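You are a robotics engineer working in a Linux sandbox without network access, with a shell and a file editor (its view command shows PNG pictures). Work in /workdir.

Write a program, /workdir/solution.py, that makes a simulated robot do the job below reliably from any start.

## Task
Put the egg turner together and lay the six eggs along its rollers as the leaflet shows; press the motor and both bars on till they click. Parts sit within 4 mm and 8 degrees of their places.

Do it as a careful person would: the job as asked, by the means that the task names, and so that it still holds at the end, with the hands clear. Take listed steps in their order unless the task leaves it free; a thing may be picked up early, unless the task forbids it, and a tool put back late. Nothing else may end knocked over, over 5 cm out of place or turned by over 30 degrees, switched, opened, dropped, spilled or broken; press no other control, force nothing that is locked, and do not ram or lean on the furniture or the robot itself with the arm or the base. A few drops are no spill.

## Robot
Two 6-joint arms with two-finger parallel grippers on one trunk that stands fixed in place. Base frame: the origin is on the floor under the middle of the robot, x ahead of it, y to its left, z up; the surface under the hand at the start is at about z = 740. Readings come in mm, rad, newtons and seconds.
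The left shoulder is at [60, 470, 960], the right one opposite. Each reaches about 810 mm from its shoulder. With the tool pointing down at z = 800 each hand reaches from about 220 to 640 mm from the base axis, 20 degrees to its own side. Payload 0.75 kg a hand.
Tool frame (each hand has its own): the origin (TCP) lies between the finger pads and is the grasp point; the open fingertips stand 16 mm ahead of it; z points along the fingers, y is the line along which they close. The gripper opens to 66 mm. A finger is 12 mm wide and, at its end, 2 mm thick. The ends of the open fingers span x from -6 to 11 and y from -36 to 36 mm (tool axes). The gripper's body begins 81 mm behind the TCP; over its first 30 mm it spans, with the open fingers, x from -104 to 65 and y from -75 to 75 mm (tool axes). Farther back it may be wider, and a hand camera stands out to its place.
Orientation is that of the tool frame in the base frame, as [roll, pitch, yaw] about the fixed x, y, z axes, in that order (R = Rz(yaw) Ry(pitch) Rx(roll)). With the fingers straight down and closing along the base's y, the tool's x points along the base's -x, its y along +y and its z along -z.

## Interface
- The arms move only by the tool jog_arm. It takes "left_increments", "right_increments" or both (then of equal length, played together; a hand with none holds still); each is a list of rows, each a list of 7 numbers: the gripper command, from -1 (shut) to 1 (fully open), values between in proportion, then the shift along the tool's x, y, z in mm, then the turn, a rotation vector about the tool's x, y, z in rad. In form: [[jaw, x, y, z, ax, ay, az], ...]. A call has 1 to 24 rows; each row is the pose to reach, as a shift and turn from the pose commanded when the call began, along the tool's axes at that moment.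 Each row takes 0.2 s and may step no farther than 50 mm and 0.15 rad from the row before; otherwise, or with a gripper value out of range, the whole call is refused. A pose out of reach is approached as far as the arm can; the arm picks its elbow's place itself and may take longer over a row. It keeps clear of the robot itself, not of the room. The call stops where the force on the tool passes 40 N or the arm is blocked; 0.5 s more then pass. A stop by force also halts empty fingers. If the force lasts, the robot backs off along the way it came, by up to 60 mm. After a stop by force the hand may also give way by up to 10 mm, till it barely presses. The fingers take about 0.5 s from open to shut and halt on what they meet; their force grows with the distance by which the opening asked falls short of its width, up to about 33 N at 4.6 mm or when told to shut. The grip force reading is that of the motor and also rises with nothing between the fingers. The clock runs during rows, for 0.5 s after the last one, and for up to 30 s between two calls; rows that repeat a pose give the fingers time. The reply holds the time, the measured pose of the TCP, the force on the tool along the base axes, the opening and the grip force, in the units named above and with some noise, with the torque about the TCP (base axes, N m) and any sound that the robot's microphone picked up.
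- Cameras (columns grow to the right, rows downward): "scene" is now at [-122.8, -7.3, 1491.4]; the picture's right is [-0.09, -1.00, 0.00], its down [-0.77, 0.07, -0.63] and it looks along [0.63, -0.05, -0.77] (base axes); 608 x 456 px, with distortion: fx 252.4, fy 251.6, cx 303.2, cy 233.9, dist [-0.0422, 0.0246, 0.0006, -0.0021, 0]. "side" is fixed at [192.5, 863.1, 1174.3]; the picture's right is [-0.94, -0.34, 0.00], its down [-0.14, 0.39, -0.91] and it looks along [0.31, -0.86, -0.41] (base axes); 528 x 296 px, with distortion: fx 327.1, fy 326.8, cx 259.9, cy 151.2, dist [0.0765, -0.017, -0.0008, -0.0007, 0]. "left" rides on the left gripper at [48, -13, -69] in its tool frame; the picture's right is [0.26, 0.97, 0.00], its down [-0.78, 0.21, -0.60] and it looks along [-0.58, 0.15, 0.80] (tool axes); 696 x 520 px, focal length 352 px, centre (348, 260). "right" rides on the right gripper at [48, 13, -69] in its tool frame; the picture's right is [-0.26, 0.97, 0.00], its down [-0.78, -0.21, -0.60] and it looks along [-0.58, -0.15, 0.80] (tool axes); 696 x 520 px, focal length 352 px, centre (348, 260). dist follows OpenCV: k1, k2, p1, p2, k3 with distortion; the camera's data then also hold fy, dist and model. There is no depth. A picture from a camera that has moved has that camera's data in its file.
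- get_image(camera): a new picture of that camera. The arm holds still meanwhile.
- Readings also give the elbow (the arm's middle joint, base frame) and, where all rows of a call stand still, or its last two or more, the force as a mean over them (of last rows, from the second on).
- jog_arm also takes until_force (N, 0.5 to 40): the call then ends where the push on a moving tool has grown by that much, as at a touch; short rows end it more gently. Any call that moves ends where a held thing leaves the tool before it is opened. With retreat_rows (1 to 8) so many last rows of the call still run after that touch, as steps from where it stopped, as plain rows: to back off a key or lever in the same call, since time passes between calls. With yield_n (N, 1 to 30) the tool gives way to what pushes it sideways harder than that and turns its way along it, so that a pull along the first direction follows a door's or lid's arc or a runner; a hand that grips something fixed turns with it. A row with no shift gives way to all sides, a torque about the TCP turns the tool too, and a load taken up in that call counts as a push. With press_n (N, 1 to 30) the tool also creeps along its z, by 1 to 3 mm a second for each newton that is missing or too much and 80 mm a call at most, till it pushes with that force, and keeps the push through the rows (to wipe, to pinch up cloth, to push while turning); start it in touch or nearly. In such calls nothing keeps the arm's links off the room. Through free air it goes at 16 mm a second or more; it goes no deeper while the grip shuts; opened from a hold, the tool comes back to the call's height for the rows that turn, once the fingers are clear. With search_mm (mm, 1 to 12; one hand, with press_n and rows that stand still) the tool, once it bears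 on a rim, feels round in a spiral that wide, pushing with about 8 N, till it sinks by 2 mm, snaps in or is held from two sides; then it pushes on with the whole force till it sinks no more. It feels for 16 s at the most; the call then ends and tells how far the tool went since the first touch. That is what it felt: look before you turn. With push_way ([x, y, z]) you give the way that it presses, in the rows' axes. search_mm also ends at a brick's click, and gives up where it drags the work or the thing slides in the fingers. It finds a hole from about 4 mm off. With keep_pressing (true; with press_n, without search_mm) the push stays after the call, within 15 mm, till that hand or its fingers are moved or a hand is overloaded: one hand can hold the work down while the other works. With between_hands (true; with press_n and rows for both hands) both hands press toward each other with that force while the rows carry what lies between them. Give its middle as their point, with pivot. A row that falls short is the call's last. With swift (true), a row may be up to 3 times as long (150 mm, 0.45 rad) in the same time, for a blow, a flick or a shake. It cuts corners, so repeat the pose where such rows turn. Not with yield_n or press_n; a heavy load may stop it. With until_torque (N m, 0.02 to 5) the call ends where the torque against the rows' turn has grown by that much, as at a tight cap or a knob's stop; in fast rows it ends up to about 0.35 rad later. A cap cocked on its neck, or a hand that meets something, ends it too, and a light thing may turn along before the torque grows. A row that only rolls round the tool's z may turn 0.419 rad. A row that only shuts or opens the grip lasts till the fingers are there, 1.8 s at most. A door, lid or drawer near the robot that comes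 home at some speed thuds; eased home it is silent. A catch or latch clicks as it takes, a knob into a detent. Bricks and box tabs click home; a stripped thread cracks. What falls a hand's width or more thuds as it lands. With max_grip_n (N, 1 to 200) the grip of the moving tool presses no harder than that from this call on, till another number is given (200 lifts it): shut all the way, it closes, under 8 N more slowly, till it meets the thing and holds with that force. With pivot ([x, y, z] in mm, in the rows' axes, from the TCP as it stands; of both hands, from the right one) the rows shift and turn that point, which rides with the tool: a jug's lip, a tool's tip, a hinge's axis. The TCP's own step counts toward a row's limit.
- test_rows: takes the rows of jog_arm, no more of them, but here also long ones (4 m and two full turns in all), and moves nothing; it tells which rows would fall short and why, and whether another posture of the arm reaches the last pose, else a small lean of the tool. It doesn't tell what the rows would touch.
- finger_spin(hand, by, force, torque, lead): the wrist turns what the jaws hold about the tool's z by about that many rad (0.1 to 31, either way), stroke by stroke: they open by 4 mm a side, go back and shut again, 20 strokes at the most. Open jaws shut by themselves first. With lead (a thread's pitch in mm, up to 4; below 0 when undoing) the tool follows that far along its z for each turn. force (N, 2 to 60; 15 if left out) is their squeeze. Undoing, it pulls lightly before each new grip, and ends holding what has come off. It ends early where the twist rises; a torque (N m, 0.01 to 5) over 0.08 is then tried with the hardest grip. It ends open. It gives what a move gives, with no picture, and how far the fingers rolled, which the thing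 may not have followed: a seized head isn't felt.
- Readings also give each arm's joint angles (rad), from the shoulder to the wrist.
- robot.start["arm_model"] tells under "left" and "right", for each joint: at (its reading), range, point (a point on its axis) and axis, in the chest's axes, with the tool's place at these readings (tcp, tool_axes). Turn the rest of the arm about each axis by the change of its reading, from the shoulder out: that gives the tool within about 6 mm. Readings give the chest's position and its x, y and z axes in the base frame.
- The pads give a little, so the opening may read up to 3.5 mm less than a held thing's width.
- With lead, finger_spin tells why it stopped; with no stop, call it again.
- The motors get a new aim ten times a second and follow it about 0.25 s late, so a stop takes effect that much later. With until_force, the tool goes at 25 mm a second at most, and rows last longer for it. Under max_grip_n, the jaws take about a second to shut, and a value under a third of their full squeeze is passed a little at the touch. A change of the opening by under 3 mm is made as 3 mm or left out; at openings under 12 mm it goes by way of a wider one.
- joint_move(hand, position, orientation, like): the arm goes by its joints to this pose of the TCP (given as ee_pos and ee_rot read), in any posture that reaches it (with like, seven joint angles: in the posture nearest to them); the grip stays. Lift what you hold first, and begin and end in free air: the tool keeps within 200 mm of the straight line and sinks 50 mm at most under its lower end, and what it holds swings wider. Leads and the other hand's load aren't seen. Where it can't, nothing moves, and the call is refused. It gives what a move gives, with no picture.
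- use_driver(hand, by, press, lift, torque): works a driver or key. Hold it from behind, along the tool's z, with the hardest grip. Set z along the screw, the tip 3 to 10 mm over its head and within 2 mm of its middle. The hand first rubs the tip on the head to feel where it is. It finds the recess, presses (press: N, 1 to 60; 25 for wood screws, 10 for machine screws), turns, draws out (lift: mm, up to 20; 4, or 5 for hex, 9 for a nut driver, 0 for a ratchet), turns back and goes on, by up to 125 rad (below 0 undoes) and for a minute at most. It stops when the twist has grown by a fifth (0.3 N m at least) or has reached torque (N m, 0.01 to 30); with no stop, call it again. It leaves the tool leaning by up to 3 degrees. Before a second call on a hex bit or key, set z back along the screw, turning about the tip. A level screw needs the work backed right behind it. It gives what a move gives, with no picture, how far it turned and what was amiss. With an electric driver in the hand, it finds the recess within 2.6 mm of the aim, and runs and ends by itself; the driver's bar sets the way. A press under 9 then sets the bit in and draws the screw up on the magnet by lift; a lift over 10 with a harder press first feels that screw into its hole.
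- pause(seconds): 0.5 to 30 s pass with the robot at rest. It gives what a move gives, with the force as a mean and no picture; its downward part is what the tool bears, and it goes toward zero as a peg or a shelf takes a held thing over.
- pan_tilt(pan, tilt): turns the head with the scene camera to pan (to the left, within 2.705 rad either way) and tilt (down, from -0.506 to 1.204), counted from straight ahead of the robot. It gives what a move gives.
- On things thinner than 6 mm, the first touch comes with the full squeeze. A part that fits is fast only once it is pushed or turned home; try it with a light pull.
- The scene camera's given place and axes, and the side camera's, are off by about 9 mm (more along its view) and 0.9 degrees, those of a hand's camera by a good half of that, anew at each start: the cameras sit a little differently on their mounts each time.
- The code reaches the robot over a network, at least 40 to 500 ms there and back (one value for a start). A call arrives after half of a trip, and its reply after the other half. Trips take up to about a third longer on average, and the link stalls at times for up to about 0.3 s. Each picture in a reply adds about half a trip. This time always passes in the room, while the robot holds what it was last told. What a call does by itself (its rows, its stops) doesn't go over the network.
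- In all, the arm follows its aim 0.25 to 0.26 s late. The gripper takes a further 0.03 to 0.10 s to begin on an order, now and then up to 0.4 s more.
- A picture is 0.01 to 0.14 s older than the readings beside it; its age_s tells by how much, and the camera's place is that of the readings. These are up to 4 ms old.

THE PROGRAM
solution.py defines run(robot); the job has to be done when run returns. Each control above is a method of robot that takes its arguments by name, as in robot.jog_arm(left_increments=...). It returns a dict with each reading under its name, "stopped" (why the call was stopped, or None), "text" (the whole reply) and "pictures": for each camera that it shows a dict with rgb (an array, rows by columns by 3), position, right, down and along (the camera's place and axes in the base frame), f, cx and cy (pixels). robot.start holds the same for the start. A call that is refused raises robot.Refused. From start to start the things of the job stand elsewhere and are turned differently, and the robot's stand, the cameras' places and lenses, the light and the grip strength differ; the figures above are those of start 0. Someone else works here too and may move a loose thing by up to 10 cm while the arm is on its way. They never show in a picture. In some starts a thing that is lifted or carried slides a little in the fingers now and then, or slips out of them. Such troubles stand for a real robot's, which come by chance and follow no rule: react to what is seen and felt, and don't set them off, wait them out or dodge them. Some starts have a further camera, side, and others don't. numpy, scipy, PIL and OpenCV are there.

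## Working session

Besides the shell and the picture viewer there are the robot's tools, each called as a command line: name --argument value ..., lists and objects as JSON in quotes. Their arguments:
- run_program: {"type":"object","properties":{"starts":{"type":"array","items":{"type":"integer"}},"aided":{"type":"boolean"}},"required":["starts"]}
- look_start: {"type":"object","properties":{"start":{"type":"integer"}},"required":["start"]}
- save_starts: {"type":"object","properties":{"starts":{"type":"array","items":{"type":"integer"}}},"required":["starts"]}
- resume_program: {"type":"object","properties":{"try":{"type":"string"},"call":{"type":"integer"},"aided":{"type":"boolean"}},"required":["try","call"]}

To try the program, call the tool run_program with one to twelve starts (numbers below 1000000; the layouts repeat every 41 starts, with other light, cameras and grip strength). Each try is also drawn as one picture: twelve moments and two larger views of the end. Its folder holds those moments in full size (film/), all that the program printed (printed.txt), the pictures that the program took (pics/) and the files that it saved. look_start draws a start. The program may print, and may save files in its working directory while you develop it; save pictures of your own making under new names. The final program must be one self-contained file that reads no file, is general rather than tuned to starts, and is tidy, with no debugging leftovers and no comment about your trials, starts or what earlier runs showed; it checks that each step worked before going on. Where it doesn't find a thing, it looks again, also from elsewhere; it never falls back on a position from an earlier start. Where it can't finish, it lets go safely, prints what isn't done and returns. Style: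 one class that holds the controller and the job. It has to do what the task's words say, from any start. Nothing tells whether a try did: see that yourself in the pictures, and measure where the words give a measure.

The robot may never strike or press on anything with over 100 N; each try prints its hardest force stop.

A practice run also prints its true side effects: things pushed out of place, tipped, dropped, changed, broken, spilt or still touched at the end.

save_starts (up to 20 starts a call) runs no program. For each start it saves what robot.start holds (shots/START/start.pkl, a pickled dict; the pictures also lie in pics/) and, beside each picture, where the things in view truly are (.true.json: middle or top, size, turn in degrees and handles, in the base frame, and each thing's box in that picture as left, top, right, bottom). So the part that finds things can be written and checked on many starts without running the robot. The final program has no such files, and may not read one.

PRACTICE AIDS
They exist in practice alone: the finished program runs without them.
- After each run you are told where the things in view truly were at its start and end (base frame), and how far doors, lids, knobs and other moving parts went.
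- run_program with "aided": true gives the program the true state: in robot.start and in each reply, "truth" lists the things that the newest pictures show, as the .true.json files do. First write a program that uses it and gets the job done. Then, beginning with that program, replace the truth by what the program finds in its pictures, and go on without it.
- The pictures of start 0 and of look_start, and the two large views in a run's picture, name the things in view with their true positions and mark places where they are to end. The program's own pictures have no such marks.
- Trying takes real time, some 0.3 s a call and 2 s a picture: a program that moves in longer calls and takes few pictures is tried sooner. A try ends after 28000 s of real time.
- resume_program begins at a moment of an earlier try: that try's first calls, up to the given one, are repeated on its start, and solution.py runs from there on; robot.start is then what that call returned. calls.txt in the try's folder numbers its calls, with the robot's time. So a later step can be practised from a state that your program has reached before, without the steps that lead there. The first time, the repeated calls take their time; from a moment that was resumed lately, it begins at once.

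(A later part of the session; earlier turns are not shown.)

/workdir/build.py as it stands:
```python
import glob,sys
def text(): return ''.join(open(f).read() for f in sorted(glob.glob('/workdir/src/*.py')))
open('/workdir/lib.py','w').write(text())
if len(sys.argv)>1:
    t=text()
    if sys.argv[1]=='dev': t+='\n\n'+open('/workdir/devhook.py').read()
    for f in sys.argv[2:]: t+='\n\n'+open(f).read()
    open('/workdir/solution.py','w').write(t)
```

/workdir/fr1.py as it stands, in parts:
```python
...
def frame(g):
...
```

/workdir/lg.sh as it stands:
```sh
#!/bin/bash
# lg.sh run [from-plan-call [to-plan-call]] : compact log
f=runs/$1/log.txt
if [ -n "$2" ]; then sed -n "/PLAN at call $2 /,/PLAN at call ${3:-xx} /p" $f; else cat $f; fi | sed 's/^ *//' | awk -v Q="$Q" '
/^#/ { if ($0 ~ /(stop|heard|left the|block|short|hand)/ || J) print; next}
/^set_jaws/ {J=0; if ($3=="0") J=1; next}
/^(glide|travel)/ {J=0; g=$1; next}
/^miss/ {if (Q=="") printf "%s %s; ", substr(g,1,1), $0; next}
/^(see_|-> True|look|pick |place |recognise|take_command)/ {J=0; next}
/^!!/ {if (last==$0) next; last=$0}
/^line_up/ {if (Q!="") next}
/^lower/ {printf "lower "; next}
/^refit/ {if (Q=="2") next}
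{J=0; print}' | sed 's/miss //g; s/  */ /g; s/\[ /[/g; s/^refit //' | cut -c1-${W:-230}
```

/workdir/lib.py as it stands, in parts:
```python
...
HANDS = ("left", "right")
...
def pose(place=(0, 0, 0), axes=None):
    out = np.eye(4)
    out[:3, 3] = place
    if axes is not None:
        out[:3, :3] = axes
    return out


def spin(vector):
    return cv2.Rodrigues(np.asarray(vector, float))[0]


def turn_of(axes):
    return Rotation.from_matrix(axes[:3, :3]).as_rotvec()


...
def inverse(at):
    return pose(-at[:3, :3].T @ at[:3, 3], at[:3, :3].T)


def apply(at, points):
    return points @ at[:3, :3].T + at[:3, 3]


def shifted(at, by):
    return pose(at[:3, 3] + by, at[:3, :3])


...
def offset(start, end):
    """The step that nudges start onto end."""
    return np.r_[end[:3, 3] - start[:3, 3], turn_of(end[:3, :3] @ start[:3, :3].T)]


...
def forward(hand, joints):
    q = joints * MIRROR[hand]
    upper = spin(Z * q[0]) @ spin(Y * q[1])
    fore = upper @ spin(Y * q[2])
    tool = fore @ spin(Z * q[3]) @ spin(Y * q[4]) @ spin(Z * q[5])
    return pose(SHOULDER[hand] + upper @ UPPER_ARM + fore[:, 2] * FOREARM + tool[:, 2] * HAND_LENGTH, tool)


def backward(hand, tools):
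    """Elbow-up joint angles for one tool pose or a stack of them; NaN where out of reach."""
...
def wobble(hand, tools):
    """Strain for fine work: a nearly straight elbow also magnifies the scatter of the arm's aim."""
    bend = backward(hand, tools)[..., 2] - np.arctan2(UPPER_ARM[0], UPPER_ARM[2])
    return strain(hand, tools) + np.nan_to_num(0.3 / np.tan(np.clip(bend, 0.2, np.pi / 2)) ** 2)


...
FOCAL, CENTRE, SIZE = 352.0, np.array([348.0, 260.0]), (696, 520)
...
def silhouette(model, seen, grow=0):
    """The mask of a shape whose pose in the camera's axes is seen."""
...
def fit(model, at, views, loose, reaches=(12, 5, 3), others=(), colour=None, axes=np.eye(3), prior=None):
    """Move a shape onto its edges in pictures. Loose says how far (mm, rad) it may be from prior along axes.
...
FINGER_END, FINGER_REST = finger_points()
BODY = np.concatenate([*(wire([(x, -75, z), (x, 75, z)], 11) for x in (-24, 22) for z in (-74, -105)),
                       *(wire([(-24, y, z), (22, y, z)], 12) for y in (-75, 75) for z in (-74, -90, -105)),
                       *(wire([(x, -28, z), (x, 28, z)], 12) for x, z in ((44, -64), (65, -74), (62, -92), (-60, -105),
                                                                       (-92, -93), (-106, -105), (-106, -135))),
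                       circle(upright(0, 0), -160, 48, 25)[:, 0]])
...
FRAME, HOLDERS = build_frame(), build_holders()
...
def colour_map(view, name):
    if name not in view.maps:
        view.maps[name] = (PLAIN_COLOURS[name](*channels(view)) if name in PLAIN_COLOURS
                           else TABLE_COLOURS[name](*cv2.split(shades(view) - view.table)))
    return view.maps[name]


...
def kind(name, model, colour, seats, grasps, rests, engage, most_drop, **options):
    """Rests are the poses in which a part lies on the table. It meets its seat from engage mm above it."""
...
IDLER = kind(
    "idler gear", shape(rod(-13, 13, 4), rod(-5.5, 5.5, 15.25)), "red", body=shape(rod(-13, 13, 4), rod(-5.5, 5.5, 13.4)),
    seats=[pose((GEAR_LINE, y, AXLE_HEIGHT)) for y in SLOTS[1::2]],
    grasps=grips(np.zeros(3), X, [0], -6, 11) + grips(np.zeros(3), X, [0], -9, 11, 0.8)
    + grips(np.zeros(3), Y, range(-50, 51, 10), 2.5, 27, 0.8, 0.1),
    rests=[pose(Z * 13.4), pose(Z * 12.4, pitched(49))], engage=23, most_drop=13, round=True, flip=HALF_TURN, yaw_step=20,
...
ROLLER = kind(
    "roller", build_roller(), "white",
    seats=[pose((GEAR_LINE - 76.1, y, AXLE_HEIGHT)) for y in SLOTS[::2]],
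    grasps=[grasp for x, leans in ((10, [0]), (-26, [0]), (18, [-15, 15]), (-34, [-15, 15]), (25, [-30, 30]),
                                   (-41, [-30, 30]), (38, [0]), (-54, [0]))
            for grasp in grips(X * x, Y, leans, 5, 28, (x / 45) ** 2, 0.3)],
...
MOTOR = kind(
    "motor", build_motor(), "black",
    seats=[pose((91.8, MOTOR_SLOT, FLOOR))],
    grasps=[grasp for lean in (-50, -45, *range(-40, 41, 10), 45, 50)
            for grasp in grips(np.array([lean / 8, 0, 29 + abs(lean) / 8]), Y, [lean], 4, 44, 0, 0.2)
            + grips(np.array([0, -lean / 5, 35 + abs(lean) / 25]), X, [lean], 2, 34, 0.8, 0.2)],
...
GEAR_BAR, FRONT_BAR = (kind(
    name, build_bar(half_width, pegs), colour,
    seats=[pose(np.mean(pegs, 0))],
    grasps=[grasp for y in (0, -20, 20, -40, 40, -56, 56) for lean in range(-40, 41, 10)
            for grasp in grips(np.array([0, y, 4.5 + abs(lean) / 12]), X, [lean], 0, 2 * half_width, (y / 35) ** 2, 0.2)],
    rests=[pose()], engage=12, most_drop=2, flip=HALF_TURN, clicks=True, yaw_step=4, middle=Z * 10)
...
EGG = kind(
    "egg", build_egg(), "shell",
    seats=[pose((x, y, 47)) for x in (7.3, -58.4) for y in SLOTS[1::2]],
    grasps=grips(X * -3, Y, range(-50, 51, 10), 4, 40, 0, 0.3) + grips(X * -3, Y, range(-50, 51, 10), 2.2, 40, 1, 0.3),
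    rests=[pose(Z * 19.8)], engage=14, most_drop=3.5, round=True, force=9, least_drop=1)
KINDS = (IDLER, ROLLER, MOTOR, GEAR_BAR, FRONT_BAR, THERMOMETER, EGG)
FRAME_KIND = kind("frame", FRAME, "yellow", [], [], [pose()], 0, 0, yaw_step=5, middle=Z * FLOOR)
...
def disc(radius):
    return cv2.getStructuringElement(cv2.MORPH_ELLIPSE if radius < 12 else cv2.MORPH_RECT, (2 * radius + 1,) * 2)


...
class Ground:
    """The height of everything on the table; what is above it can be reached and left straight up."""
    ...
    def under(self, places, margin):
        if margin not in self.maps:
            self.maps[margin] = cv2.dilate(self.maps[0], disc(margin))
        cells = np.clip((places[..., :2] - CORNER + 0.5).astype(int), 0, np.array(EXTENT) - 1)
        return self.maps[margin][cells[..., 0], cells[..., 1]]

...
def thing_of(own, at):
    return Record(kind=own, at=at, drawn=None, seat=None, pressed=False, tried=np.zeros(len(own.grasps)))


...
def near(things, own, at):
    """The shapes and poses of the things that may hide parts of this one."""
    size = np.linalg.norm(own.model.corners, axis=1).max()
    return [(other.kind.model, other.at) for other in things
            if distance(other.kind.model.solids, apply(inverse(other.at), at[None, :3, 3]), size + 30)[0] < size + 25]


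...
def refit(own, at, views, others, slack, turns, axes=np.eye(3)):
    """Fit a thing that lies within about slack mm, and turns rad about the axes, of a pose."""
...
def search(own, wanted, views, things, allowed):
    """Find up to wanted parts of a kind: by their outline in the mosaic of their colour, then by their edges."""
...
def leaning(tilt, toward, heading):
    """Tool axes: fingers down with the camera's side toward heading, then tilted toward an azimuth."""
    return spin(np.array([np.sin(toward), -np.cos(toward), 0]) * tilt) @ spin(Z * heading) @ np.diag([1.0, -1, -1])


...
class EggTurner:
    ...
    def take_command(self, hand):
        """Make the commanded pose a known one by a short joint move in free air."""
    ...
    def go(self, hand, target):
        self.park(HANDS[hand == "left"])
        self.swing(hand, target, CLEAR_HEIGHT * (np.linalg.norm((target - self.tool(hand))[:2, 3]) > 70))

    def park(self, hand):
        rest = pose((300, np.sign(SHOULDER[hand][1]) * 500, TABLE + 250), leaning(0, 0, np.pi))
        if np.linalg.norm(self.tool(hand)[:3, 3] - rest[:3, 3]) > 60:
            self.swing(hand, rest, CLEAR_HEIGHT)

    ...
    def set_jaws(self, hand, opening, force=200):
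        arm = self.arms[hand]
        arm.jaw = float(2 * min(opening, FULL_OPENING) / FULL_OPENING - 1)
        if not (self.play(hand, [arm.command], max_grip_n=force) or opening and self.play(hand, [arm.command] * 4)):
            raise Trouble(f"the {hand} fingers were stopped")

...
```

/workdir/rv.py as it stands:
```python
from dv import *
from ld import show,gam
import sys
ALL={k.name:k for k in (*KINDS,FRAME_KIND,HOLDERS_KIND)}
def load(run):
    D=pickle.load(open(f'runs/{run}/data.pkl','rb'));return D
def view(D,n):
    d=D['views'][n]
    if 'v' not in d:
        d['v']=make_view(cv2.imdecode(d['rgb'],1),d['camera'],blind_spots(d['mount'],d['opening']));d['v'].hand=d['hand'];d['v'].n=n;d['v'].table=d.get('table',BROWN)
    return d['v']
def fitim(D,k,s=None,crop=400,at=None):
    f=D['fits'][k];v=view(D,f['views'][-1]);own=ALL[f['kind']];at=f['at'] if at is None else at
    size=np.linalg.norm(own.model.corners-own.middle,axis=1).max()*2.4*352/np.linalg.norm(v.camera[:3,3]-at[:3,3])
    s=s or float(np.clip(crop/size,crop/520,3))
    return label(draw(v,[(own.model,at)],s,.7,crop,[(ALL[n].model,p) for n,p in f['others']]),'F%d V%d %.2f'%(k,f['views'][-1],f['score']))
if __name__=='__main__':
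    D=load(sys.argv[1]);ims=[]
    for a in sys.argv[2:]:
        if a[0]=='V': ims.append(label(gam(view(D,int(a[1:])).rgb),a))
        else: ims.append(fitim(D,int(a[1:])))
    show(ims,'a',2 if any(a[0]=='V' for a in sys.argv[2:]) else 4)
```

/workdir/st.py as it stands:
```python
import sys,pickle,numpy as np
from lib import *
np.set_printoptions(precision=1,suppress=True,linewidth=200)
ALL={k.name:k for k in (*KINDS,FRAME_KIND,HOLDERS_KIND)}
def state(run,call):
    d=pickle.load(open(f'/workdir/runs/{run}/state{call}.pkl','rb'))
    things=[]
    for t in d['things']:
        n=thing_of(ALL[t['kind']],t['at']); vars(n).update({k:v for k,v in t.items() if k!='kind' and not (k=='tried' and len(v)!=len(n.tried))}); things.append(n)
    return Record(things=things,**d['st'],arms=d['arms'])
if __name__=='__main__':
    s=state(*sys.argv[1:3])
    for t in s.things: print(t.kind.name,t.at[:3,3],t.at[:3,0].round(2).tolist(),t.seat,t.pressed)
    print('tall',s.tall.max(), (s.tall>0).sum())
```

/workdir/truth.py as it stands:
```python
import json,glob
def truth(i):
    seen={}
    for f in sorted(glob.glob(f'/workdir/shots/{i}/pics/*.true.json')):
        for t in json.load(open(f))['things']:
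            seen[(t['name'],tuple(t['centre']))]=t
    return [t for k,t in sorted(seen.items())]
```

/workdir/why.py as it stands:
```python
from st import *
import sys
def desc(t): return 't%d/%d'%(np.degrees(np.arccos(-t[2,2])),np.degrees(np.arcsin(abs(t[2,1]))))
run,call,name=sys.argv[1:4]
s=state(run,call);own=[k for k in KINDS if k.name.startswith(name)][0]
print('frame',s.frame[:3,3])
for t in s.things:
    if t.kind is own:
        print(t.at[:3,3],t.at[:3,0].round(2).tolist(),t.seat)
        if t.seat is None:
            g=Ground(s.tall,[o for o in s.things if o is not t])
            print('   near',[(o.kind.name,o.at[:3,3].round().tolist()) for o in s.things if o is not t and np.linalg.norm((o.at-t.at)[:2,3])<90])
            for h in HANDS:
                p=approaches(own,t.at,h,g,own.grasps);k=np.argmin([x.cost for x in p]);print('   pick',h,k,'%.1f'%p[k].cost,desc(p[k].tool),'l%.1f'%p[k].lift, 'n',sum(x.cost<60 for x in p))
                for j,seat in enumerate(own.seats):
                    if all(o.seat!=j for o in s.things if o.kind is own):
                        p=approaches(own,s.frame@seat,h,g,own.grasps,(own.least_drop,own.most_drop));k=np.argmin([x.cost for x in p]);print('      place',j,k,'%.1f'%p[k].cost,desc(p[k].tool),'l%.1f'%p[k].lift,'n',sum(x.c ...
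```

run_program --starts '[9]'

```text
start 9: the program ran to its end; ended at 50 s after 116 calls; force stops 0; side effects: none; picture: runs/030_start9/film.png
truly, at the start (base frame, mm): egg roller middle [410.0, 398.0, 758.0], turned 30.0 degrees; egg roller middle [393.0, 248.0, 768.0], turned -90.0 degrees; egg roller middle [393.0, 201.0, 768.0], turned -90.0 degrees; egg roller middle [393.0, 152.0, 768.0], turned -90.0 degrees; idler gear middle [288.0, 329.0, 753.0], turned 37.0 degrees; idler gear middle [612.0, 178.0, 752.0], turned -121.0 degrees; idler gear middle [596.0, 78.0, 753.0], turned -122.0 degrees; dial thermometer middle [427.0, -236.0, 771.0], turned -41.0 degrees; pullet egg middle [599.0, -364.0, 760.0], turned -119.0 degrees; pullet egg middle [268.0, -473.0, 760.0], turned -107.0 degrees; pullet egg middle [517.0, -385.0, 768.0], turned -69.0 degrees; pullet egg middle [623.0, -196.0, 760.0], turned -171.0 degrees; pullet egg middle [588.0, -17.0, 760.0], turned 147.0 degrees; pullet egg middle [250.0, -254.0, 760.0], turned -121.0 degrees; turner motor middle [347.0, -312.0, 761.0], turned 83.0 degrees; wide gear bar middle [264.0, -69.0, 747.0], turned -89.0 degrees
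truly, at the end (base frame, mm): egg roller middle [410.0, 398.0, 758.0], turned 30.0 degrees; egg roller middle [393.0, 248.0, 768.0], turned -90.0 degrees; egg roller middle [393.0, 201.0, 768.0], turned -90.0 degrees; egg roller middle [393.0, 152.0, 768.0], turned -90.0 degrees; idler gear middle [288.0, 329.0, 753.0], turned 37.0 degrees; idler gear middle [612.0, 178.0, 752.0], turned -121.0 degrees; idler gear middle [596.0, 78.0, 753.0], turned -122.0 degrees; dial thermometer middle [427.0, -236.0, 771.0], turned -41.0 degrees; pullet egg middle [599.0, -364.0, 760.0], turned -119.0 degrees; pullet egg middle [268.0, -473.0, 760.0], turned -107.0 degrees; pullet egg middle [517.0, -385.0, 768.0], turned -69.0 degrees; pullet egg middle [623.0, -196.0, 760.0], turned -171.0 degrees; pullet egg middle [588.0, -17.0, 760.0], turned 147.0 degrees; pullet egg middle [250.0, -254.0, 760.0], turned -121.0 degrees; turner motor middle [347.0, -312.0, 761.0], turned 83.0 degrees; wide gear bar middle [264.0, -69.0, 747.0], turned -89.0 degrees
215 90 0 200:854(125,928) 215:845(140,919) 225:822(150,896) 235:798(160,872) 245:764(170,838) 255:ok
215 90 5 200:851(132,931) 215:844(147,924) 225:815(157,895) 235:758(167,838) 245:756(177,836) 255:ok
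215 90 10 200:848(139,934) 215:846(154,932) 225:802(164,888) 235:752(174,838) 245:ok 255:ok
215 90 15 200:845(147,936) 215:843(162,934) 225:748(172,839) 235:ok 245:ok 255:ok
215 90 20 200:841(155,936) 215:839(170,934) 225:ok 235:ok 245:ok 255:ok
215 90 30 200:834(172,936) 215:833(187,935) 225:ok 235:ok 245:ok 255:ok
60 90 0 200:854(125,928) 215:846(140,920) 225:823(150,897) 235:798(160,872) 245:764(170,838) 255:ok
60 90 5 200:851(132,931) 215:844(147,924) 225:815(157,895) 235:758(167,838) 245:756(177,836) 255:ok
60 90 10 200:848(139,934) 215:846(154,932) 225:803(164,889) 235:752(174,838) 245:ok 255:ok
60 90 15 200:844(147,935) 215:843(162,934) 225:748(172,839) 235:ok 245:ok 255:ok
60 90 20 200:841(155,936) 215:839(170,934) 225:ok 235:ok 245:ok 255:ok
60 90 30 200:834(172,936) 215:833(187,935) 225:ok 235:ok 245:ok 255:ok
215 -90 0 200:854(125,928) 215:845(140,919) 225:822(150,896) 235:797(160,871) 245:764(170,838) 255:ok
215 -90 5 200:851(132,931) 215:843(147,923) 225:814(157,894) 235:758(167,838) 245:756(177,836) 255:ok
215 -90 10 200:848(139,934) 215:846(154,932) 225:801(164,887) 235:752(174,838) 245:ok 255:ok
215 -90 15 200:845(147,936) 215:843(162,934) 225:748(172,839) 235:ok 245:ok 255:ok
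215 -90 20 200:841(155,936) 215:839(170,934) 225:ok 235:ok 245:ok 255:ok
215 -90 30 200:834(172,936) 215:833(187,935) 225:ok 235:ok 245:ok 255:ok
```

```bash
cd /workdir && cat > nb.py <<'E'
import json,cv2,numpy as np,pickle
from truth import truth
np.set_printoptions(precision=0,suppress=True)
def plane(c,uv,h):
    K=np.array([[c['f'],0,c['cx']],[0,c.get('fy',c['f']),c['cy']],[0,0,1]])
    n=cv2.undistortPoints(uv.astype(np.float64)[:,None],K,np.array(c.get('dist',[0]*5),float))[:,0]
    r=np.c_[n,np.ones(len(n))]@np.array([c['right'],c['down'],c['along']]);p=np.array(c['position'])
    return p+r*(h-p[2])/r[:,2:]
for i in range(40):
    T=truth(i);c=json.load(open(f'shots/{i}/pics/000_scene.json'));im=cv2.imread(f'shots/{i}/pics/000_scene.png').astype(float)+4
    b,g,r=cv2.split(im);m=((b/r>1.35)&(b/g>1.12)).astype(np.uint8)
    n,l,st,_=cv2.connectedComponentsWithStats(m);best=None
    # offset of scene camera from wide bar truth
    mg=((g/r>1.2)&(g/b>1.05)).astype(np.uint8);P=plane(c,np.argwhere(mg)[:,::-1],752);w=[t for t in T if 'wide' in t['name']]
    off=np.zeros(3)
    if w:
        q=P[np.linalg.norm(P[:,:2]-w[0]['centre'][:2],axis=1)<150]
        if len(q)>20: off=np.array(w[0]['centre'])-(q.min(0)+q.max(0))/2
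    for k in np.argsort(-st[:,4]):
        if k==0 or st[k,4]<15: continue
        P=plane(c,np.argwhere(l==k)[:,::-1],752)+off;mid=(P.min(0)+P.max(0))/2
        if 190<mid[0]<720 and abs(mid[1])<700 and np.ptp(P[:,:2],axis=0).max()>100: best=(mid[:2],np.ptp(P[:,:2],axis=0));break
    print(i,'blue',*(best or ['?']),'| near:',*[f"{t['name'].split()[-1]}({t['centre'][0]:.0f},{t['centre'][1]:.0f},y{t['yaw']:.0f})" for t in T if t['centre'][0]<268])
E
python nb.py
```

```text
0 blue [267. 311.] [ 25. 225.] | near:
1 blue [278.  92.] [ 40. 227.] | near:
2 blue [300. 292.] [ 48. 228.] | near:
3 blue [280. 180.] [ 34. 215.] | near:
4 blue [310. 201.] [ 25. 224.] | near:
5 blue [309. 343.] [ 23. 227.] | near:
6 blue [303. 138.] [ 39. 221.] | near:
7 blue [304. 414.] [ 32. 221.] | near:
8 blue [300. 235.] [ 54. 220.] | near:
9 blue [237. 215.] [ 29. 220.] | near: egg(250,-254,y-121) bar(264,-69,y-89)
10 blue [244. 220.] [ 62. 227.] | near: bar(260,-106,y-87)
11 blue [288. 292.] [ 47. 217.] | near:
12 blue [287. 326.] [ 37. 228.] | near:
13 blue [300. 189.] [ 68. 225.] | near:
14 blue [295. 276.] [ 54. 217.] | near:
15 blue [298. 212.] [ 51. 223.] | near:
16 blue [268. 208.] [ 27. 224.] | near:
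17 blue [294. 282.] [ 78. 223.] | near:
18 blue [282. 189.] [ 60. 225.] | near:
19 blue [250. 284.] [ 36. 228.] | near: bar(257,-50,y-84)
20 blue [275. 302.] [ 34. 227.] | near:
21 blue [250. 273.] [ 44. 226.] | near: bar(247,-29,y-99)
22 blue [235. 137.] [ 42. 223.] | near: bar(239,-125,y-97)
23 blue [276. 178.] [ 33. 222.] | near:
24 blue [292. 206.] [ 25. 225.] | near:
25 blue [277. 192.] [ 45. 226.] | near:
26 blue [303. 158.] [ 50. 220.] | near:
27 blue [309. 287.] [ 37. 228.] | near:
28 blue [227. 273.] [ 28. 224.] | near: bar(230,3,y-92)
29 blue [291. 315.] [ 31. 228.] | near:
30 blue [301. 325.] [ 26. 230.] | near:
31 blue [308. 308.] [ 25. 223.] | near:
32 blue [297. 188.] [ 52. 223.] | near:
33 blue [438. 495.] [230.  33.] | near: bar(250,24,y83)
34 blue [440. 395.] [233.  37.] | near:
35 blue [248. 197.] [ 65. 224.] | near: egg(255,-504,y179) motor(251,-314,y36) bar(260,-122,y-86)
36 blue [300. 385.] [ 51. 232.] | near:
37 blue [298. 239.] [ 69. 219.] | near:
38 blue [293. 282.] [ 28. 227.] | near:
39 blue [252. 185.] [ 41. 227.] | near: bar(243,-214,y-88)
```

```bash
cd /workdir && cat > x_probe.py <<'E'
def run(robot):
    import pickle,re
    e=EggTurner(robot);out=[]
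    for hand in HANDS: e.take_command(hand)
    e.park('right')
    hand='left'
    def test(ps):
        rows=[[e.arms[hand].jaw,*(back@p)[:3,3].tolist(),*turn_of(back@p).tolist()] for p in ps]
        t=robot.test_rows(left_increments=rows)['text']
        m=re.search(r'row (\d+): ([^;]*); short by ([\d.]+)',t)
        return (int(m[1])-1,m[2],float(m[3])) if m else None
    y,heading=215,90
    e.go('left',pose((300,y,930),leaning(0,0,np.radians(heading))))
    for opening in (44,26,0):
      e.set_jaws(hand,opening)
      back=inverse(forward(hand,e.arms[hand].command))
      for side in (0,8,15):
        res=[]
        for x in (200,210,218,226,234,242,250):
            ax=spin(Y*np.radians(side))@leaning(0,0,np.radians(heading))
            zs=np.arange(900,735,-7)
            ps=[pose((x,y,z),ax) for z in zs]
            r=test(ps)
            if r:
                z=zs[r[0]]+r[2]
                res.append('%d:%.0f'%(x,z)+('' if 'body' in r[1] else r[1][:7]))
            else: res.append('%d:ok'%x);break
        print(opening,side,*res)
    e.set_jaws(hand,44)
    back=inverse(forward(hand,e.arms[hand].command))
    ps=[pose((300-x,y,930-z),leaning(0,0,np.radians(heading))) for x,z in ((30,10),(60,20),(90,30),(115,40),(115,60),(115,80),(115,90),(115,100))]
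    print(robot.jog_arm(left_increments=[[e.arms[hand].jaw,*(back@p)[:3,3].tolist(),*turn_of(back@p).tolist()] for p in ps])['text'][:900])
E
python build.py x x_probe.py
```

```text
(no output)
```

run_program --starts '[28]'

```text
start 28: the program ran to its end; ended at 30 s after 64 calls; force stops 0; side effects: none; picture: runs/031_start28/film.png
truly, at the start (base frame, mm): egg roller middle [464.0, 470.0, 758.0], turned -39.0 degrees; egg roller middle [393.0, 298.0, 768.0], turned -90.0 degrees; egg roller middle [393.0, 251.0, 768.0], turned -90.0 degrees; egg roller middle [393.0, 202.0, 768.0], turned -90.0 degrees; idler gear middle [330.0, 408.0, 753.0], turned -49.0 degrees; idler gear middle [585.0, 134.0, 753.0], turned 162.0 degrees; idler gear middle [279.0, 403.0, 753.0], turned -115.0 degrees; dial thermometer middle [591.0, -336.0, 758.0], turned 178.0 degrees; pullet egg middle [323.0, -236.0, 759.0], turned -28.0 degrees; pullet egg middle [574.0, -258.0, 760.0], turned -155.0 degrees; pullet egg middle [298.0, -415.0, 760.0], turned -107.0 degrees; pullet egg middle [284.0, -198.0, 759.0], turned 27.0 degrees; pullet egg middle [437.0, -388.0, 759.0], turned 99.0 degrees; pullet egg middle [572.0, -41.0, 760.0], turned -92.0 degrees; turner motor middle [460.0, -457.0, 761.0], turned 25.0 degrees; wide gear bar middle [230.0, 3.0, 747.0], turned -92.0 degrees
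truly, at the end (base frame, mm): egg roller middle [464.0, 470.0, 758.0], turned -39.0 degrees; egg roller middle [393.0, 298.0, 768.0], turned -90.0 degrees; egg roller middle [393.0, 251.0, 768.0], turned -90.0 degrees; egg roller middle [393.0, 202.0, 768.0], turned -90.0 degrees; idler gear middle [330.0, 408.0, 753.0], turned -49.0 degrees; idler gear middle [585.0, 134.0, 753.0], turned 162.0 degrees; idler gear middle [279.0, 403.0, 753.0], turned -115.0 degrees; dial thermometer middle [591.0, -336.0, 758.0], turned 178.0 degrees; pullet egg middle [323.0, -236.0, 759.0], turned -28.0 degrees; pullet egg middle [574.0, -258.0, 760.0], turned -155.0 degrees; pullet egg middle [298.0, -415.0, 760.0], turned -107.0 degrees; pullet egg middle [284.0, -198.0, 759.0], turned 27.0 degrees; pullet egg middle [437.0, -388.0, 759.0], turned 99.0 degrees; pullet egg middle [572.0, -41.0, 760.0], turned -92.0 degrees; turner motor middle [460.0, -457.0, 761.0], turned 25.0 degrees; wide gear bar middle [230.0, 3.0, 747.0], turned -92.0 degrees
44 0 200:854 210:831 218:814 226:782 234:764 242:764 250:764
44 8 200:850 210:824 218:792 226:756 234:755 242:ok
44 15 200:848 210:813 218:749 226:747 234:ok
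26 0 200:833 210:811 218:775 226:764 234:764 242:764 250:764
26 8 200:830 210:776 218:757 226:756 234:755 242:ok
26 15 200:824 210:751 218:749 226:747 234:ok
0 0 200:799 210:764 218:764 226:764 234:764 242:764 250:764
0 8 200:759 210:758 218:757 226:756 234:755 242:ok
0 15 200:753 210:751 218:749 226:747 234:ok
t: 30.0
left_ee_pos: [184.8, 214.2, 855.1]
left_ee_rot: [3.14, 0.0, 1.571]
left_ft_force: [1.0, -0.3, 2.4]
left_ft_torque: [0.05, 0.04, 0.02]
left_grip_width: 43.7
left_grasp_force: 0.0
left_joint angles: [1.117, 0.017, 0.0, 2.302, -0.002, 0.824, -0.454]
left_elbow: [88.1, 412.0, 1259.0]
left hand out of reach, approached as far as the arm can: row 6 (row 6: the arm would meet the robot's body; short by 4.0 mm and 0.0 rad)
right_ee_pos: [299.4, -500.0, 988.6]
right_ee_rot: [3.14, -0.002, 3.138]
right_ft_force: [2.0, 0.5, -0.1]
right_ft_torque: [0.04, 0.02, 0.0]
right_grip_width: 66.1
right_grasp_force: 0.1
right_joint angles: [-0.126, -0.358, 0.0, 2.176, 0.002, 1.326, -0.122]
right_elbow: [10.9, -464.0, 1262.0]
left joints allow a turn about the tool's z of: [2.618, -3.491]
chest position: [-0.0, 0.0, 960.0]
chest axes: [[1.0, 0.0, 0.0], [0.0, 1.0, 0.0], [0.0, 0.0, 1.0]]
head pan, tilt:
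```

```bash
cd /workdir && cat > t2.py <<'E'
from st import *
s=state('028_start7',277);own=MOTOR;t=[t for t in s.things if t.kind is own][0]
g=Ground(s.tall,[o for o in s.things if o is not t]);goal=s.frame@own.seats[0];print(goal[:3,3])
for h in HANDS:
  for k,gr in enumerate(own.grasps):
    tool=goal@gr.at;q=backward(h,tool)
    if np.isnan(q).any(): continue
    out=[]
    for nm,pts in (('body',BODY),('end',np.r_[FINGER_END+Y*25,(FINGER_END+Y*25)*[1,-1,1]]),('rest',np.r_[FINGER_REST+Y*25,(FINGER_REST+Y*25)*[1,-1,1]])):
        if gr.width<40: pts=pts-np.sign(pts[:,1:2])*Y*5*(nm!='body')
        P=apply(tool,pts);l=g.under(P,2)-P[:,2];i=l.argmax();out.append('%s %.1f@%s'%(nm,l[i],apply(inverse(s.frame),P[i]).round().astype(int).tolist()) if l[i]>-1 else '')
    print(h,k,gr.width,'t%d'%np.degrees(np.arccos(-tool[2,2])),q.round(2).tolist(),'%.1f'%wobble(h,tool),*out)
E
python t2.py
```

```text
[569.6   3.2 748.1]
left 0 44 t50 [0.94, 1.15, 0.8, -0.96, 0.86, -1.66] 1.1 body 7.3@[-74, -70, 35] end 7.0@[63, -125, 47] 
left 1 44 t50 [0.94, 1.16, 0.77, -0.95, 0.87, 1.45] 1.2  end 7.0@[63, -125, 47] 
left 2 34 t49 [0.52, 1.2, 0.69, 0.93, 0.97, 1.65] inf body 5.7@[64, 74, 38]  
left 3 34 t49 [0.53, 1.2, 0.67, 0.92, 0.98, -1.47] inf   
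left 4 44 t45 [0.93, 1.17, 0.71, -0.81, 0.9, -1.81] 1.6  end 4.6@[59, -126, 51] rest 0.0@[54, -126, 54]
left 5 44 t45 [0.92, 1.18, 0.68, -0.79, 0.92, 1.3] 2.0  end 4.6@[59, -126, 51] rest 0.0@[54, -126, 54]
left 6 34 t44 [0.54, 1.22, 0.6, 0.79, 1.01, 1.78] inf   
left 7 34 t44 [0.55, 1.23, 0.56, 0.78, 1.03, -1.33] inf   
left 8 44 t40 [0.91, 1.21, 0.6, -0.66, 0.98, -1.95] inf  end 2.6@[61, -126, 53] 
left 9 44 t40 [0.9, 1.23, 0.54, -0.64, 1.0, 1.16] inf  end 2.6@[61, -126, 53] 
left 10 34 t39 [0.56, 1.27, 0.46, 0.66, 1.09, 1.92] inf   
left 11 34 t39 [0.57, 1.3, 0.38, 0.64, 1.13, -1.18] inf   
right 0 44 t50 [0.95, 1.17, 0.75, -0.95, 0.87, -1.68] 1.6 body 7.3@[-74, -70, 35] end 7.0@[63, -125, 47] 
right 1 44 t50 [0.94, 1.18, 0.72, -0.93, 0.88, 1.43] 1.8  end 7.0@[63, -125, 47] 
right 4 44 t45 [0.93, 1.2, 0.66, -0.79, 0.92, -1.83] inf  end 4.6@[59, -126, 51] rest 0.0@[54, -126, 54]
right 5 44 t45 [0.92, 1.21, 0.62, -0.78, 0.94, 1.28] inf  end 4.6@[59, -126, 51] rest 0.0@[54, -126, 54]
right 8 44 t40 [0.91, 1.24, 0.53, -0.65, 1.0, -1.98] inf  end 2.6@[61, -126, 53] 
right 9 44 t40 [0.91, 1.27, 0.45, -0.63, 1.03, 1.12] inf  end 2.6@[61, -126, 53] 
right 43 34 t40 [0.57, 1.34, 0.31, 0.64, 1.15, 1.97] inf  end 6.3@[63, -121, 49] 
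right 46 34 t45 [0.55, 1.27, 0.48, 0.76, 1.06, -1.29] inf  end 7.6@[63, -123, 47] 
right 47 34 t45 [0.55, 1.25, 0.53, 0.78, 1.04, 1.81] inf  end 7.6@[63, -123, 47] 
right 50 34 t50 [0.53, 1.23, 0.6, 0.9, 1.0, -1.44] inf  end 8.3@[63, -124, 46] 
right 51 34 t50 [0.53, 1.23, 0.63, 0.92, 0.99, 1.68] inf  end 8.3@[63, -124, 46] 
```

```bash
cd /workdir && grep -h "PLAN.*idler" runs/028_start3/log.txt | head -7 | cut -c1-170; grep -h "PLAN.*idler" runs/028_start4/log.txt | head -5| cut -c1-170;  python why.py 028_start3 182 idl; python why.py 028_start4 154 idl; Q=2 W=150 ./lg.sh 028_start3 89 156 | head -30
```

```text
PLAN at call 62 idler gear move(left idler gear[473.5 337.9 754.7] [527.2 -30.3 768. ] g0 c3.3 pick0.0 o23 place3.3 l8.9)
PLAN at call 89 idler gear move(left idler gear[655.3 287.5 756.3] [278.9  19.8 753.4] g0 c7.2 pick0.6 o24 place0.1 l0.5)
PLAN at call 156 idler gear move(right idler gear[277.3  49.9 747.5] [526.9 -86.8 768.1] g0 c0.9 pick0.2 o23 place0.7 l4.8)
PLAN at call 182 idler gear move(left idler gear[593.9  59.3 754.1] [313.9  79.8 753.4] g7 c37.7 pick28.4 o39 place1.5 l0.5)
PLAN at call 202 idler gear move(left idler gear[593.6  59.7 752.9] [313.9  79.8 753.4] g24 c21.6 pick10.7 o38 place2.3 l3.2)
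PLAN at call 230 idler gear move(right idler gear[310.7  83.3 753.4] [ 527.2 -141.5  769.1] g1 c1.7 pick1.3 o23 place0.4 l4.0)
PLAN at call 509 idler gear move(right idler gear[527.6 -92.8 768.2] [527.  -87.1 768.2] g2 c5.3 pick3.9 o17 place0.6 l1.9)
PLAN at call 64 idler gear move(left idler gear[583.  317.  753.1] [525.1 -29.9 768. ] g1 c3.2 pick0.1 o23 place3.1 l8.5)
PLAN at call 93 idler gear move(left idler gear[648. 141. 752.] [276.5  80.  753.4] g2 c9.4 pick1.9 o24 place0.0 l0.5)
PLAN at call 122 idler gear move(right idler gear[277.1  83.5 753.4] [525.  -85.5 768.1] g0 c1.1 pick0.4 o23 place0.7 l4.8)
PLAN at call 154 idler gear move(right idler gear[525.4 -85.3 769.2] [ 524.9 -141.6  768.9] g3 c26.9 pick3.9 o17 place0.3 l1.0)
PLAN at call 174 idler gear move(right idler gear[626.  -18.3 752.5] [525.  -85.6 768.9] g3 c17.7 pick16.3 o15 place0.6 l1.9)
frame [ 468.6 -100.2  740.4]
[526.3 -30.9 767.6] [1.0, 0.09, -0.01] 2
[593.9  59.3 754.1] [-0.31, -0.62, -0.72] None
   near []
   pick left 7 28.4 t27/24 l1.8 n 4
      place 0 0 inf t0/0 l0.0 n 0
   pick right 0 inf t46/46 l0.0 n 0
      place 0 2 0.3 t7/0 l1.0 n 24
[527.9 -86.8 768.7] [1.0, 0.0, -0.0] 1
frame [466.6 -99.5 740.8]
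[626.  -18.3 752.5] [-0.68, 0.73, -0.03] None
   near []
   pick left 0 inf t1/1 l0.0 n 0
      place 0 0 inf t0/0 l0.0 n 0
   pick right 2 87.7 t45/1 l7.7 n 0
      place 0 2 0.3 t7/0 l1.0 n 24
[525.4 -85.3 769.2] [-1.0, 0.01, -0.02] 1
[525.8 -28.9 770.5] [-1.0, -0.0, -0.04] 2
PLAN at call 89 idler gear move(left idler gear[655.3 287.5 756.3] [278.9 19.8 753.4] g0 c7.2 pick0.6 o24 place0.1 l0.5)
SEEN True idler gear[655.8 287. 753.4] x [-0.2, 0.98, -0.0] seat None TRUE [653, 287, 753] yaw -168 tilt 0
SEEN True idler gear[655.4 286.9 753.4] x [-0.2, 0.98, -0.0] seat None TRUE [653, 287, 753] yaw -168 tilt 0
lower -> -1.19
#101 jog_arm l 1 F [-4.8 1.9 1.7] w 10.0 30.5 
lower -> -0.20
-> False
SEEN False idler gear[278.9 19.8 753.4] x [-1.0, 0.0, -0.0] seat None TRUE [276, 48, 753] yaw 90 tilt 135
-> False
SEEN False idler gear[278.9 19.8 753.4] x [-1.0, 0.0, -0.0] seat None TRUE [276, 48, 753] yaw 90 tilt 135
-> False
!! the idler gear did not stay where it was put
survey (t=276)
inspect (t=276)
SEEN True idler gear[527. -30.5 766.9] x [1.0, 0.09, -0.02] seat 2 TRUE [523, -30, 768] yaw 90 tilt 34
overview (t=305)
-> [V35,V36,V37,V38,V39,V40,V41,V42,V43,V44,V45]
find_parts [V35,V36,V37,V38,V39,V40,V41,V42,V43,V44,V45] (t=371)
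PLAN at call 156 idler gear move(right idler gear[277.3 49.9 747.5] [526.9 -86.8 768.1] g0 c0.9 pick0.2 o23 place0.7 l4.8)
```

```bash
cd /workdir && cat > t3.py <<'E'
from rv import *
from multiprocessing import Pool
def job(run):
    D=load(run);F=[f for f in D['fits'] if f['kind']=='frame' and len(f['views'])==1]
    out=[];seen=set()
    good=np.array([np.r_[f['at'][:3,3],np.arctan2(f['at'][1,0],f['at'][0,0])] for f in F if f['score']>.75 and f['count']>200]);m=np.median(good,0)
    ref=pose([*m[:2],740],spin(Z*m[3]))
    for f in F:
        n=f['views'][0]
        if n in seen or D['views'][n]['call']>900: continue
        seen.add(n);v=view(D,n)
        sh=ref@inverse(f['start'])
        oth=[(ALL[k].model,p) for k,p in f['others']]
        t=fit(FRAME,ref,[v],(2,2,.7,.002,.002,.006),(5,3,3),oth)
        w=refit(FRAME_KIND,ref,[v],oth,8,(.002,.002,.03))
        sd=np.sqrt(np.diag(np.linalg.inv(t.information+np.diag(1/np.array([20,20,.7,.002,.002,.1])**2))))
        out.append((run,n,D['views'][n]['hand'][0],D['views'][n]['held'],t.score,t.count,offset(ref,t.at),w.score,w.count,offset(ref,w.at),sd,f['score'],offset(ref,f['at'])))
        del D['views'][n]['v']
    return out
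if __name__=='__main__':
    R=sum(Pool(2).map(job,['028_start%d'%k for k in (4,5,6,7,8,9)]),[]);pickle.dump(R,open('v/t3.pkl','wb'))
    print(len(R),'score pct',np.percentile([r[4] for r in R if r[5]>60],[1,5,25,50,75]).round(2),'count',np.percentile([r[5] for r in R],[1,5,25,50,75]))
    o=np.array([r[6] for r in R if r[5]>60]);print('tight offs sd',o[:,:3].std(0),'mean',o[:,:3].mean(0),'yaw',o[:,5].std()*1000)
    for r in R:
        if r[5]>30 and (np.linalg.norm(r[9][:3]-r[6][:3])>1.5 or np.linalg.norm(r[6][:3])>2.8 or r[4]<.66): print(r[0][4:],r[1],r[2],(r[3] or '-')[:4],'T %.2f n%d'%r[4:6],r[6][:3].round(1),'sd',r[10][:2].round(1),'W %.2f n%d'%r[7:9],r[9][:3].round(1))
E
python t3.py | cut -c1-150 | head -70
```

```text
414 score pct [0.71 0.81 0.88 0.9  0.93] count [  0.     0.    95.25 220.5  470.75]
tight offs sd [0.59 0.43 0.39] mean [ 0.19 -0.07  0.29] yaw 1.9413784735589137
start4 59 r roll T 0.87 n130 [ 0.5 -0.1  0.1] sd [0.4 0.3] W 0.89 n128 [-0.6  0.5  1.4]
start4 91 r - T 0.74 n399 [ 1.  -0.5  0.5] sd [0.2 0.2] W 0.80 n390 [ 5.7  6.6 -4.4]
start4 127 l narr T 0.67 n44 [-1.9 -0.5  0. ] sd [0.8 1.7] W 0.63 n43 [-1.1  1.1 -2.4]
start4 135 l - T 0.83 n55 [-0.4 -0.8 -0.1] sd [0.6 0.4] W 0.97 n76 [ 2.5 -0.7  0.2]
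start4 142 r ther T 0.97 n96 [ 0.7 -0.4  0.4] sd [0.1 0.4] W 1.00 n87 [ 0.6 -1.   1.9]
start4 149 r egg T 0.97 n59 [-0.4 -0.1  0. ] sd [1.  0.4] W 0.88 n66 [ 2.9  0.3 -1.1]
start4 150 r egg T 0.64 n85 [-1.3 -0.  -0.3] sd [0.3 0.3] W 0.93 n54 [-1.9  0.5 -1.3]
start4 151 r - T 0.98 n92 [-0.5 -0.5  0. ] sd [0.7 0.3] W 0.79 n152 [-3.8  1.4 -4.9]
start5 124 l narr T 0.83 n111 [ 1.1 -0.3  0.1] sd [0.2 0.4] W 0.90 n111 [ 3.3 -1.  -0.2]
start5 125 l narr T 0.90 n92 [ 1.  -0.4  0.8] sd [0.2 0.5] W 0.94 n81 [ 3.2 -1.5 -0.2]
start5 126 l narr T 0.87 n99 [ 1.2 -0.2  0.7] sd [0.2 0.5] W 0.91 n83 [ 3.3 -1.3 -0.3]
start5 128 l narr T 0.88 n96 [ 1.  -0.1  0.6] sd [0.1 0.5] W 0.91 n82 [ 3.1 -1.2 -0.3]
start5 129 l narr T 0.88 n71 [ 0.9 -0.3  0.5] sd [0.2 0.5] W 0.91 n82 [ 3.  -1.7 -1.2]
start5 133 l - T 0.90 n77 [ 0.2 -0.   0. ] sd [ 0.2 14.4] W 0.96 n76 [ 0.5 -0.5  2.1]
start6 89 l roll T 0.98 n50 [ 1.   0.2 -0.3] sd [1.7 0.8] W 1.00 n49 [ 0.6 -1.  -1.5]
start6 120 l - T 0.72 n266 [ 3.8  0.1 -0.9] sd [0.5 0.8] W 0.85 n254 [ 5.7 -6.8 -6.8]
start6 153 r - T 0.78 n262 [ 0.5 -0.7  0.7] sd [0.1 0.3] W 0.81 n292 [0.5 4.8 1.5]
start6 155 r narr T 0.79 n128 [ 0.6 -0.3  0.4] sd [0.1 0.4] W 0.82 n128 [0.6 1.6 0.7]
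start6 158 r narr T 0.87 n89 [ 0.5 -0.4  0.3] sd [0.2 0.5] W 0.89 n81 [ 2.7  0.5 -0.8]
start6 159 r narr T 0.76 n109 [ 0.6 -0.   0.2] sd [0.2 0.5] W 0.86 n93 [ 2.8  0.6 -1.3]
start6 163 r narr T 0.70 n121 [ 0.5 -0.2  0.4] sd [0.1 0.5] W 0.88 n85 [ 2.7  0.4 -1. ]
start7 53 l roll T 0.92 n98 [ 1.  -0.   0.3] sd [0.8 0.5] W 0.96 n97 [-0.4 -0.8  1.4]
start7 58 l roll T 0.84 n100 [0.6 0.1 0.5] sd [0.8 0.2] W 0.88 n96 [-1.  -0.3  1.6]
start8 52 r roll T 0.98 n86 [-0.3  0.2 -0.3] sd [0.5 0.3] W 0.99 n79 [ 5.7  0.  -0.3]
start8 65 l roll T 1.00 n53 [ 0.9  0.7 -0.2] sd [1.  0.8] W 1.00 n53 [ 0.3 -1.  -1.8]
start8 66 l roll T 1.00 n51 [ 0.3  0.3 -0.1] sd [0.9 1. ] W 1.00 n48 [ 5.5 -1.5 -1.4]
start8 67 l roll T 0.96 n47 [ 0.8  0.1 -0.2] sd [1.2 1.1] W 1.00 n43 [-0.6 -3.4 -2.6]
start8 87 l roll T 1.00 n57 [ 0.1 -0.5 -0.3] sd [0.4 0.6] W 0.94 n54 [ 5.6  0.8 -0.7]
start8 91 l roll T 0.93 n55 [0.9 0.2 0.2] sd [2.4 1.2] W 0.94 n54 [-1.1 -1.2  2.5]
start8 116 r - T 0.75 n381 [ 0.6 -0.2  0.2] sd [0.2 0.2] W 0.82 n375 [ 6.   6.4 -6.1]
start8 159 r egg T 0.94 n63 [-0.5 -0.8 -0. ] sd [1.  0.4] W 0.82 n82 [ 3.2 -0.5 -0.9]
start9 60 l roll T 0.97 n32 [ 0.4  0.  -0. ] sd [1.7 0.7] W 1.00 n34 [-0.8  2.1 -1.2]
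```

```bash
cd /workdir && cat > t4.py <<'E'
from rv import *
from multiprocessing import Pool
import re
def refframe(D):
    F=[f for f in D['fits'] if f['kind']=='frame' and len(f['views'])==1]
    good=np.array([np.r_[f['at'][:3,3],np.arctan2(f['at'][1,0],f['at'][0,0])] for f in F if f['score']>.75 and f['count']>200]);m=np.median(good,0)
    return pose([*m[:2],740.3],spin(Z*m[3]))
def cover(own,at,v,oth):
    seen=inverse(v.camera)@at
    m=colour_map(v,own.colour)>.5;px=FOCAL/seen[2,3]
    s=silhouette(own.model,seen);g1=cv2.dilate(s,disc(int(2*px)+1));g2=cv2.dilate(s,disc(int(7*px)))
    free=v.blocked==0
    return (m&(s>0)&free).sum()/max(((s>0)&free).sum(),1),(m&(g2>g1)&free).sum()/max((s>0).sum(),1)
def job(run):
    D=load(run);ref=refframe(D);L=open(f'runs/{run}/log.txt').read();out=[]
    vs=[int(x) for b in re.findall(r'inspect.*?(?=PLAN|overview|\Z)',L,re.S) for x in re.findall(r'look V(\d+)',b)]
    for n in vs[:14]:
        v=view(D,n);T=[thing_of(ALL[t['kind']],t['at']) for t in D['views'][n]['things']]
        for t,d in zip(T,D['views'][n]['things']): t.seat=d['seat']
        T[0].at=ref
        for t in T:
            if t.seat is not None: t.at=ref@t.kind.seats[t.seat]
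        closed=any(t.kind is GEAR_BAR and t.seat is not None for t in T)
        for t in T:
            own=t.kind
            if t.seat is None or closed and own in (IDLER,ROLLER): continue
            oth=near([o for o in T if o is not t],own,t.at)
            for neg in ((0,0,0),(0,0,-9),(0,6,-4)):
                at=shifted(t.at,neg)
                r=fit(own.model,at,[v],(1,.5,.3,.003,.03,.03) if own is not EGG else (3,1,.5,.003,.15,.05),(4,3,3),oth)
                out.append((own.name,neg,run,n,t.seat,r.score,r.count,offset(at,r.at),cover(own,at,v,oth)))
        del D['views'][n]['v']
    return out
if __name__=='__main__':
    R=sum(Pool(2).map(job,['028_start%d'%k for k in (4,5,6,7,8,9)]),[]);pickle.dump(R,open('v/t4.pkl','wb'))
    for k in KINDS:
        for neg in ((0,0,0),(0,0,-9),(0,6,-4)):
            r=[x for x in R if x[0]==k.name and x[1]==neg and x[6]>15]
            if r:
                p=lambda a:np.percentile(a,[0,5,50,95,100]).round(2)
                print(k.name[:6],neg,len(r),'s',p([x[5] for x in r]),'off',np.abs([x[7][:3] for x in r]).max(0).round(1),'mean',np.mean([x[7][:3] for x in r],0).round(1),*(('in',p([x[8][0] for x in r]),'out',p([x[8][1] for x in r])) if k is IDLER else ()))
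E
python t4.py
```

```text
idler  (0, 0, 0) 180 s [0.37 0.6  0.74 0.86 0.93] off [1.3 0.7 0.2] mean [-0.3 -0.  -0. ] in [0.2  0.25 0.39 0.52 0.57] out [0. 0. 0. 0. 0.]
idler  (0, 0, -9) 180 s [0.33 0.4  0.58 0.75 0.83] off [1.8 0.4 0.1] mean [ 0.2 -0.   0. ] in [0.13 0.17 0.29 0.49 0.55] out [0.   0.01 0.03 0.06 0.07]
idler  (0, 6, -4) 180 s [0.4  0.45 0.62 0.8  0.9 ] off [1.7 0.6 0.2] mean [ 0.2 -0.   0. ] in [0.14 0.2  0.32 0.5  0.54] out [0.   0.   0.02 0.09 0.11]
roller (0, 0, 0) 158 s [0.64 0.74 0.9  0.92 0.94] off [2.  1.  0.4] mean [-0.4 -0.2  0.1]
roller (0, 0, -9) 148 s [0.43 0.47 0.55 0.7  0.85] off [1.9 1.9 0.5] mean [0.1 0.  0.1]
roller (0, 6, -4) 144 s [0.42 0.45 0.57 0.88 0.93] off [2.  2.5 0.8] mean [ 0.2 -0.5 -0.1]
motor (0, 0, 0) 36 s [0.78 0.8  0.86 0.93 0.94] off [1.7 0.7 0.4] mean [ 0.8 -0.3  0.1]
motor (0, 0, -9) 36 s [0.4  0.42 0.59 0.71 0.76] off [1.3 1.5 0.2] mean [ 0.5 -0.2  0.1]
motor (0, 6, -4) 36 s [0.37 0.41 0.61 0.71 0.77] off [1.4 1.  0.4] mean [-0.9  0.1  0.1]
wide b (0, 0, 0) 22 s [0.94 0.94 0.96 0.98 0.98] off [1.5 0.2 0.2] mean [ 0.3 -0.  -0. ]
wide b (0, 0, -9) 22 s [0.4  0.42 0.45 0.5  0.5 ] off [1.4 0.1 0.1] mean [-0. -0. -0.]
wide b (0, 6, -4) 22 s [0.44 0.5  0.89 0.96 0.97] off [2.4 0.3 0.3] mean [ 1.4 -0.1  0.1]
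narrow (0, 0, 0) 8 s [0.96 0.97 0.99 1.   1.  ] off [1.1 0.  0.1] mean [ 0.7  0.  -0. ]
narrow (0, 0, -9) 8 s [0.36 0.36 0.71 0.98 0.98] off [2.8 0.  0.2] mean [-0.2  0.   0.1]
narrow (0, 6, -4) 8 s [0.96 0.96 0.99 1.   1.  ] off [1.3 0.  0.1] mean [-0.9  0.   0.1]
thermo (0, 0, 0) 2 s [0.73 0.74 0.84 0.94 0.95] off [1.7 0.7 0.3] mean [1.4 0.3 0.2]
thermo (0, 0, -9) 2 s [0.35 0.36 0.37 0.39 0.39] off [0.4 0.1 0. ] mean [-0.3 -0.  -0. ]
thermo (0, 6, -4) 2 s [0.39 0.4  0.51 0.62 0.63] off [1.7 0.2 0.1] mean [ 1.2 -0.2  0.1]
```

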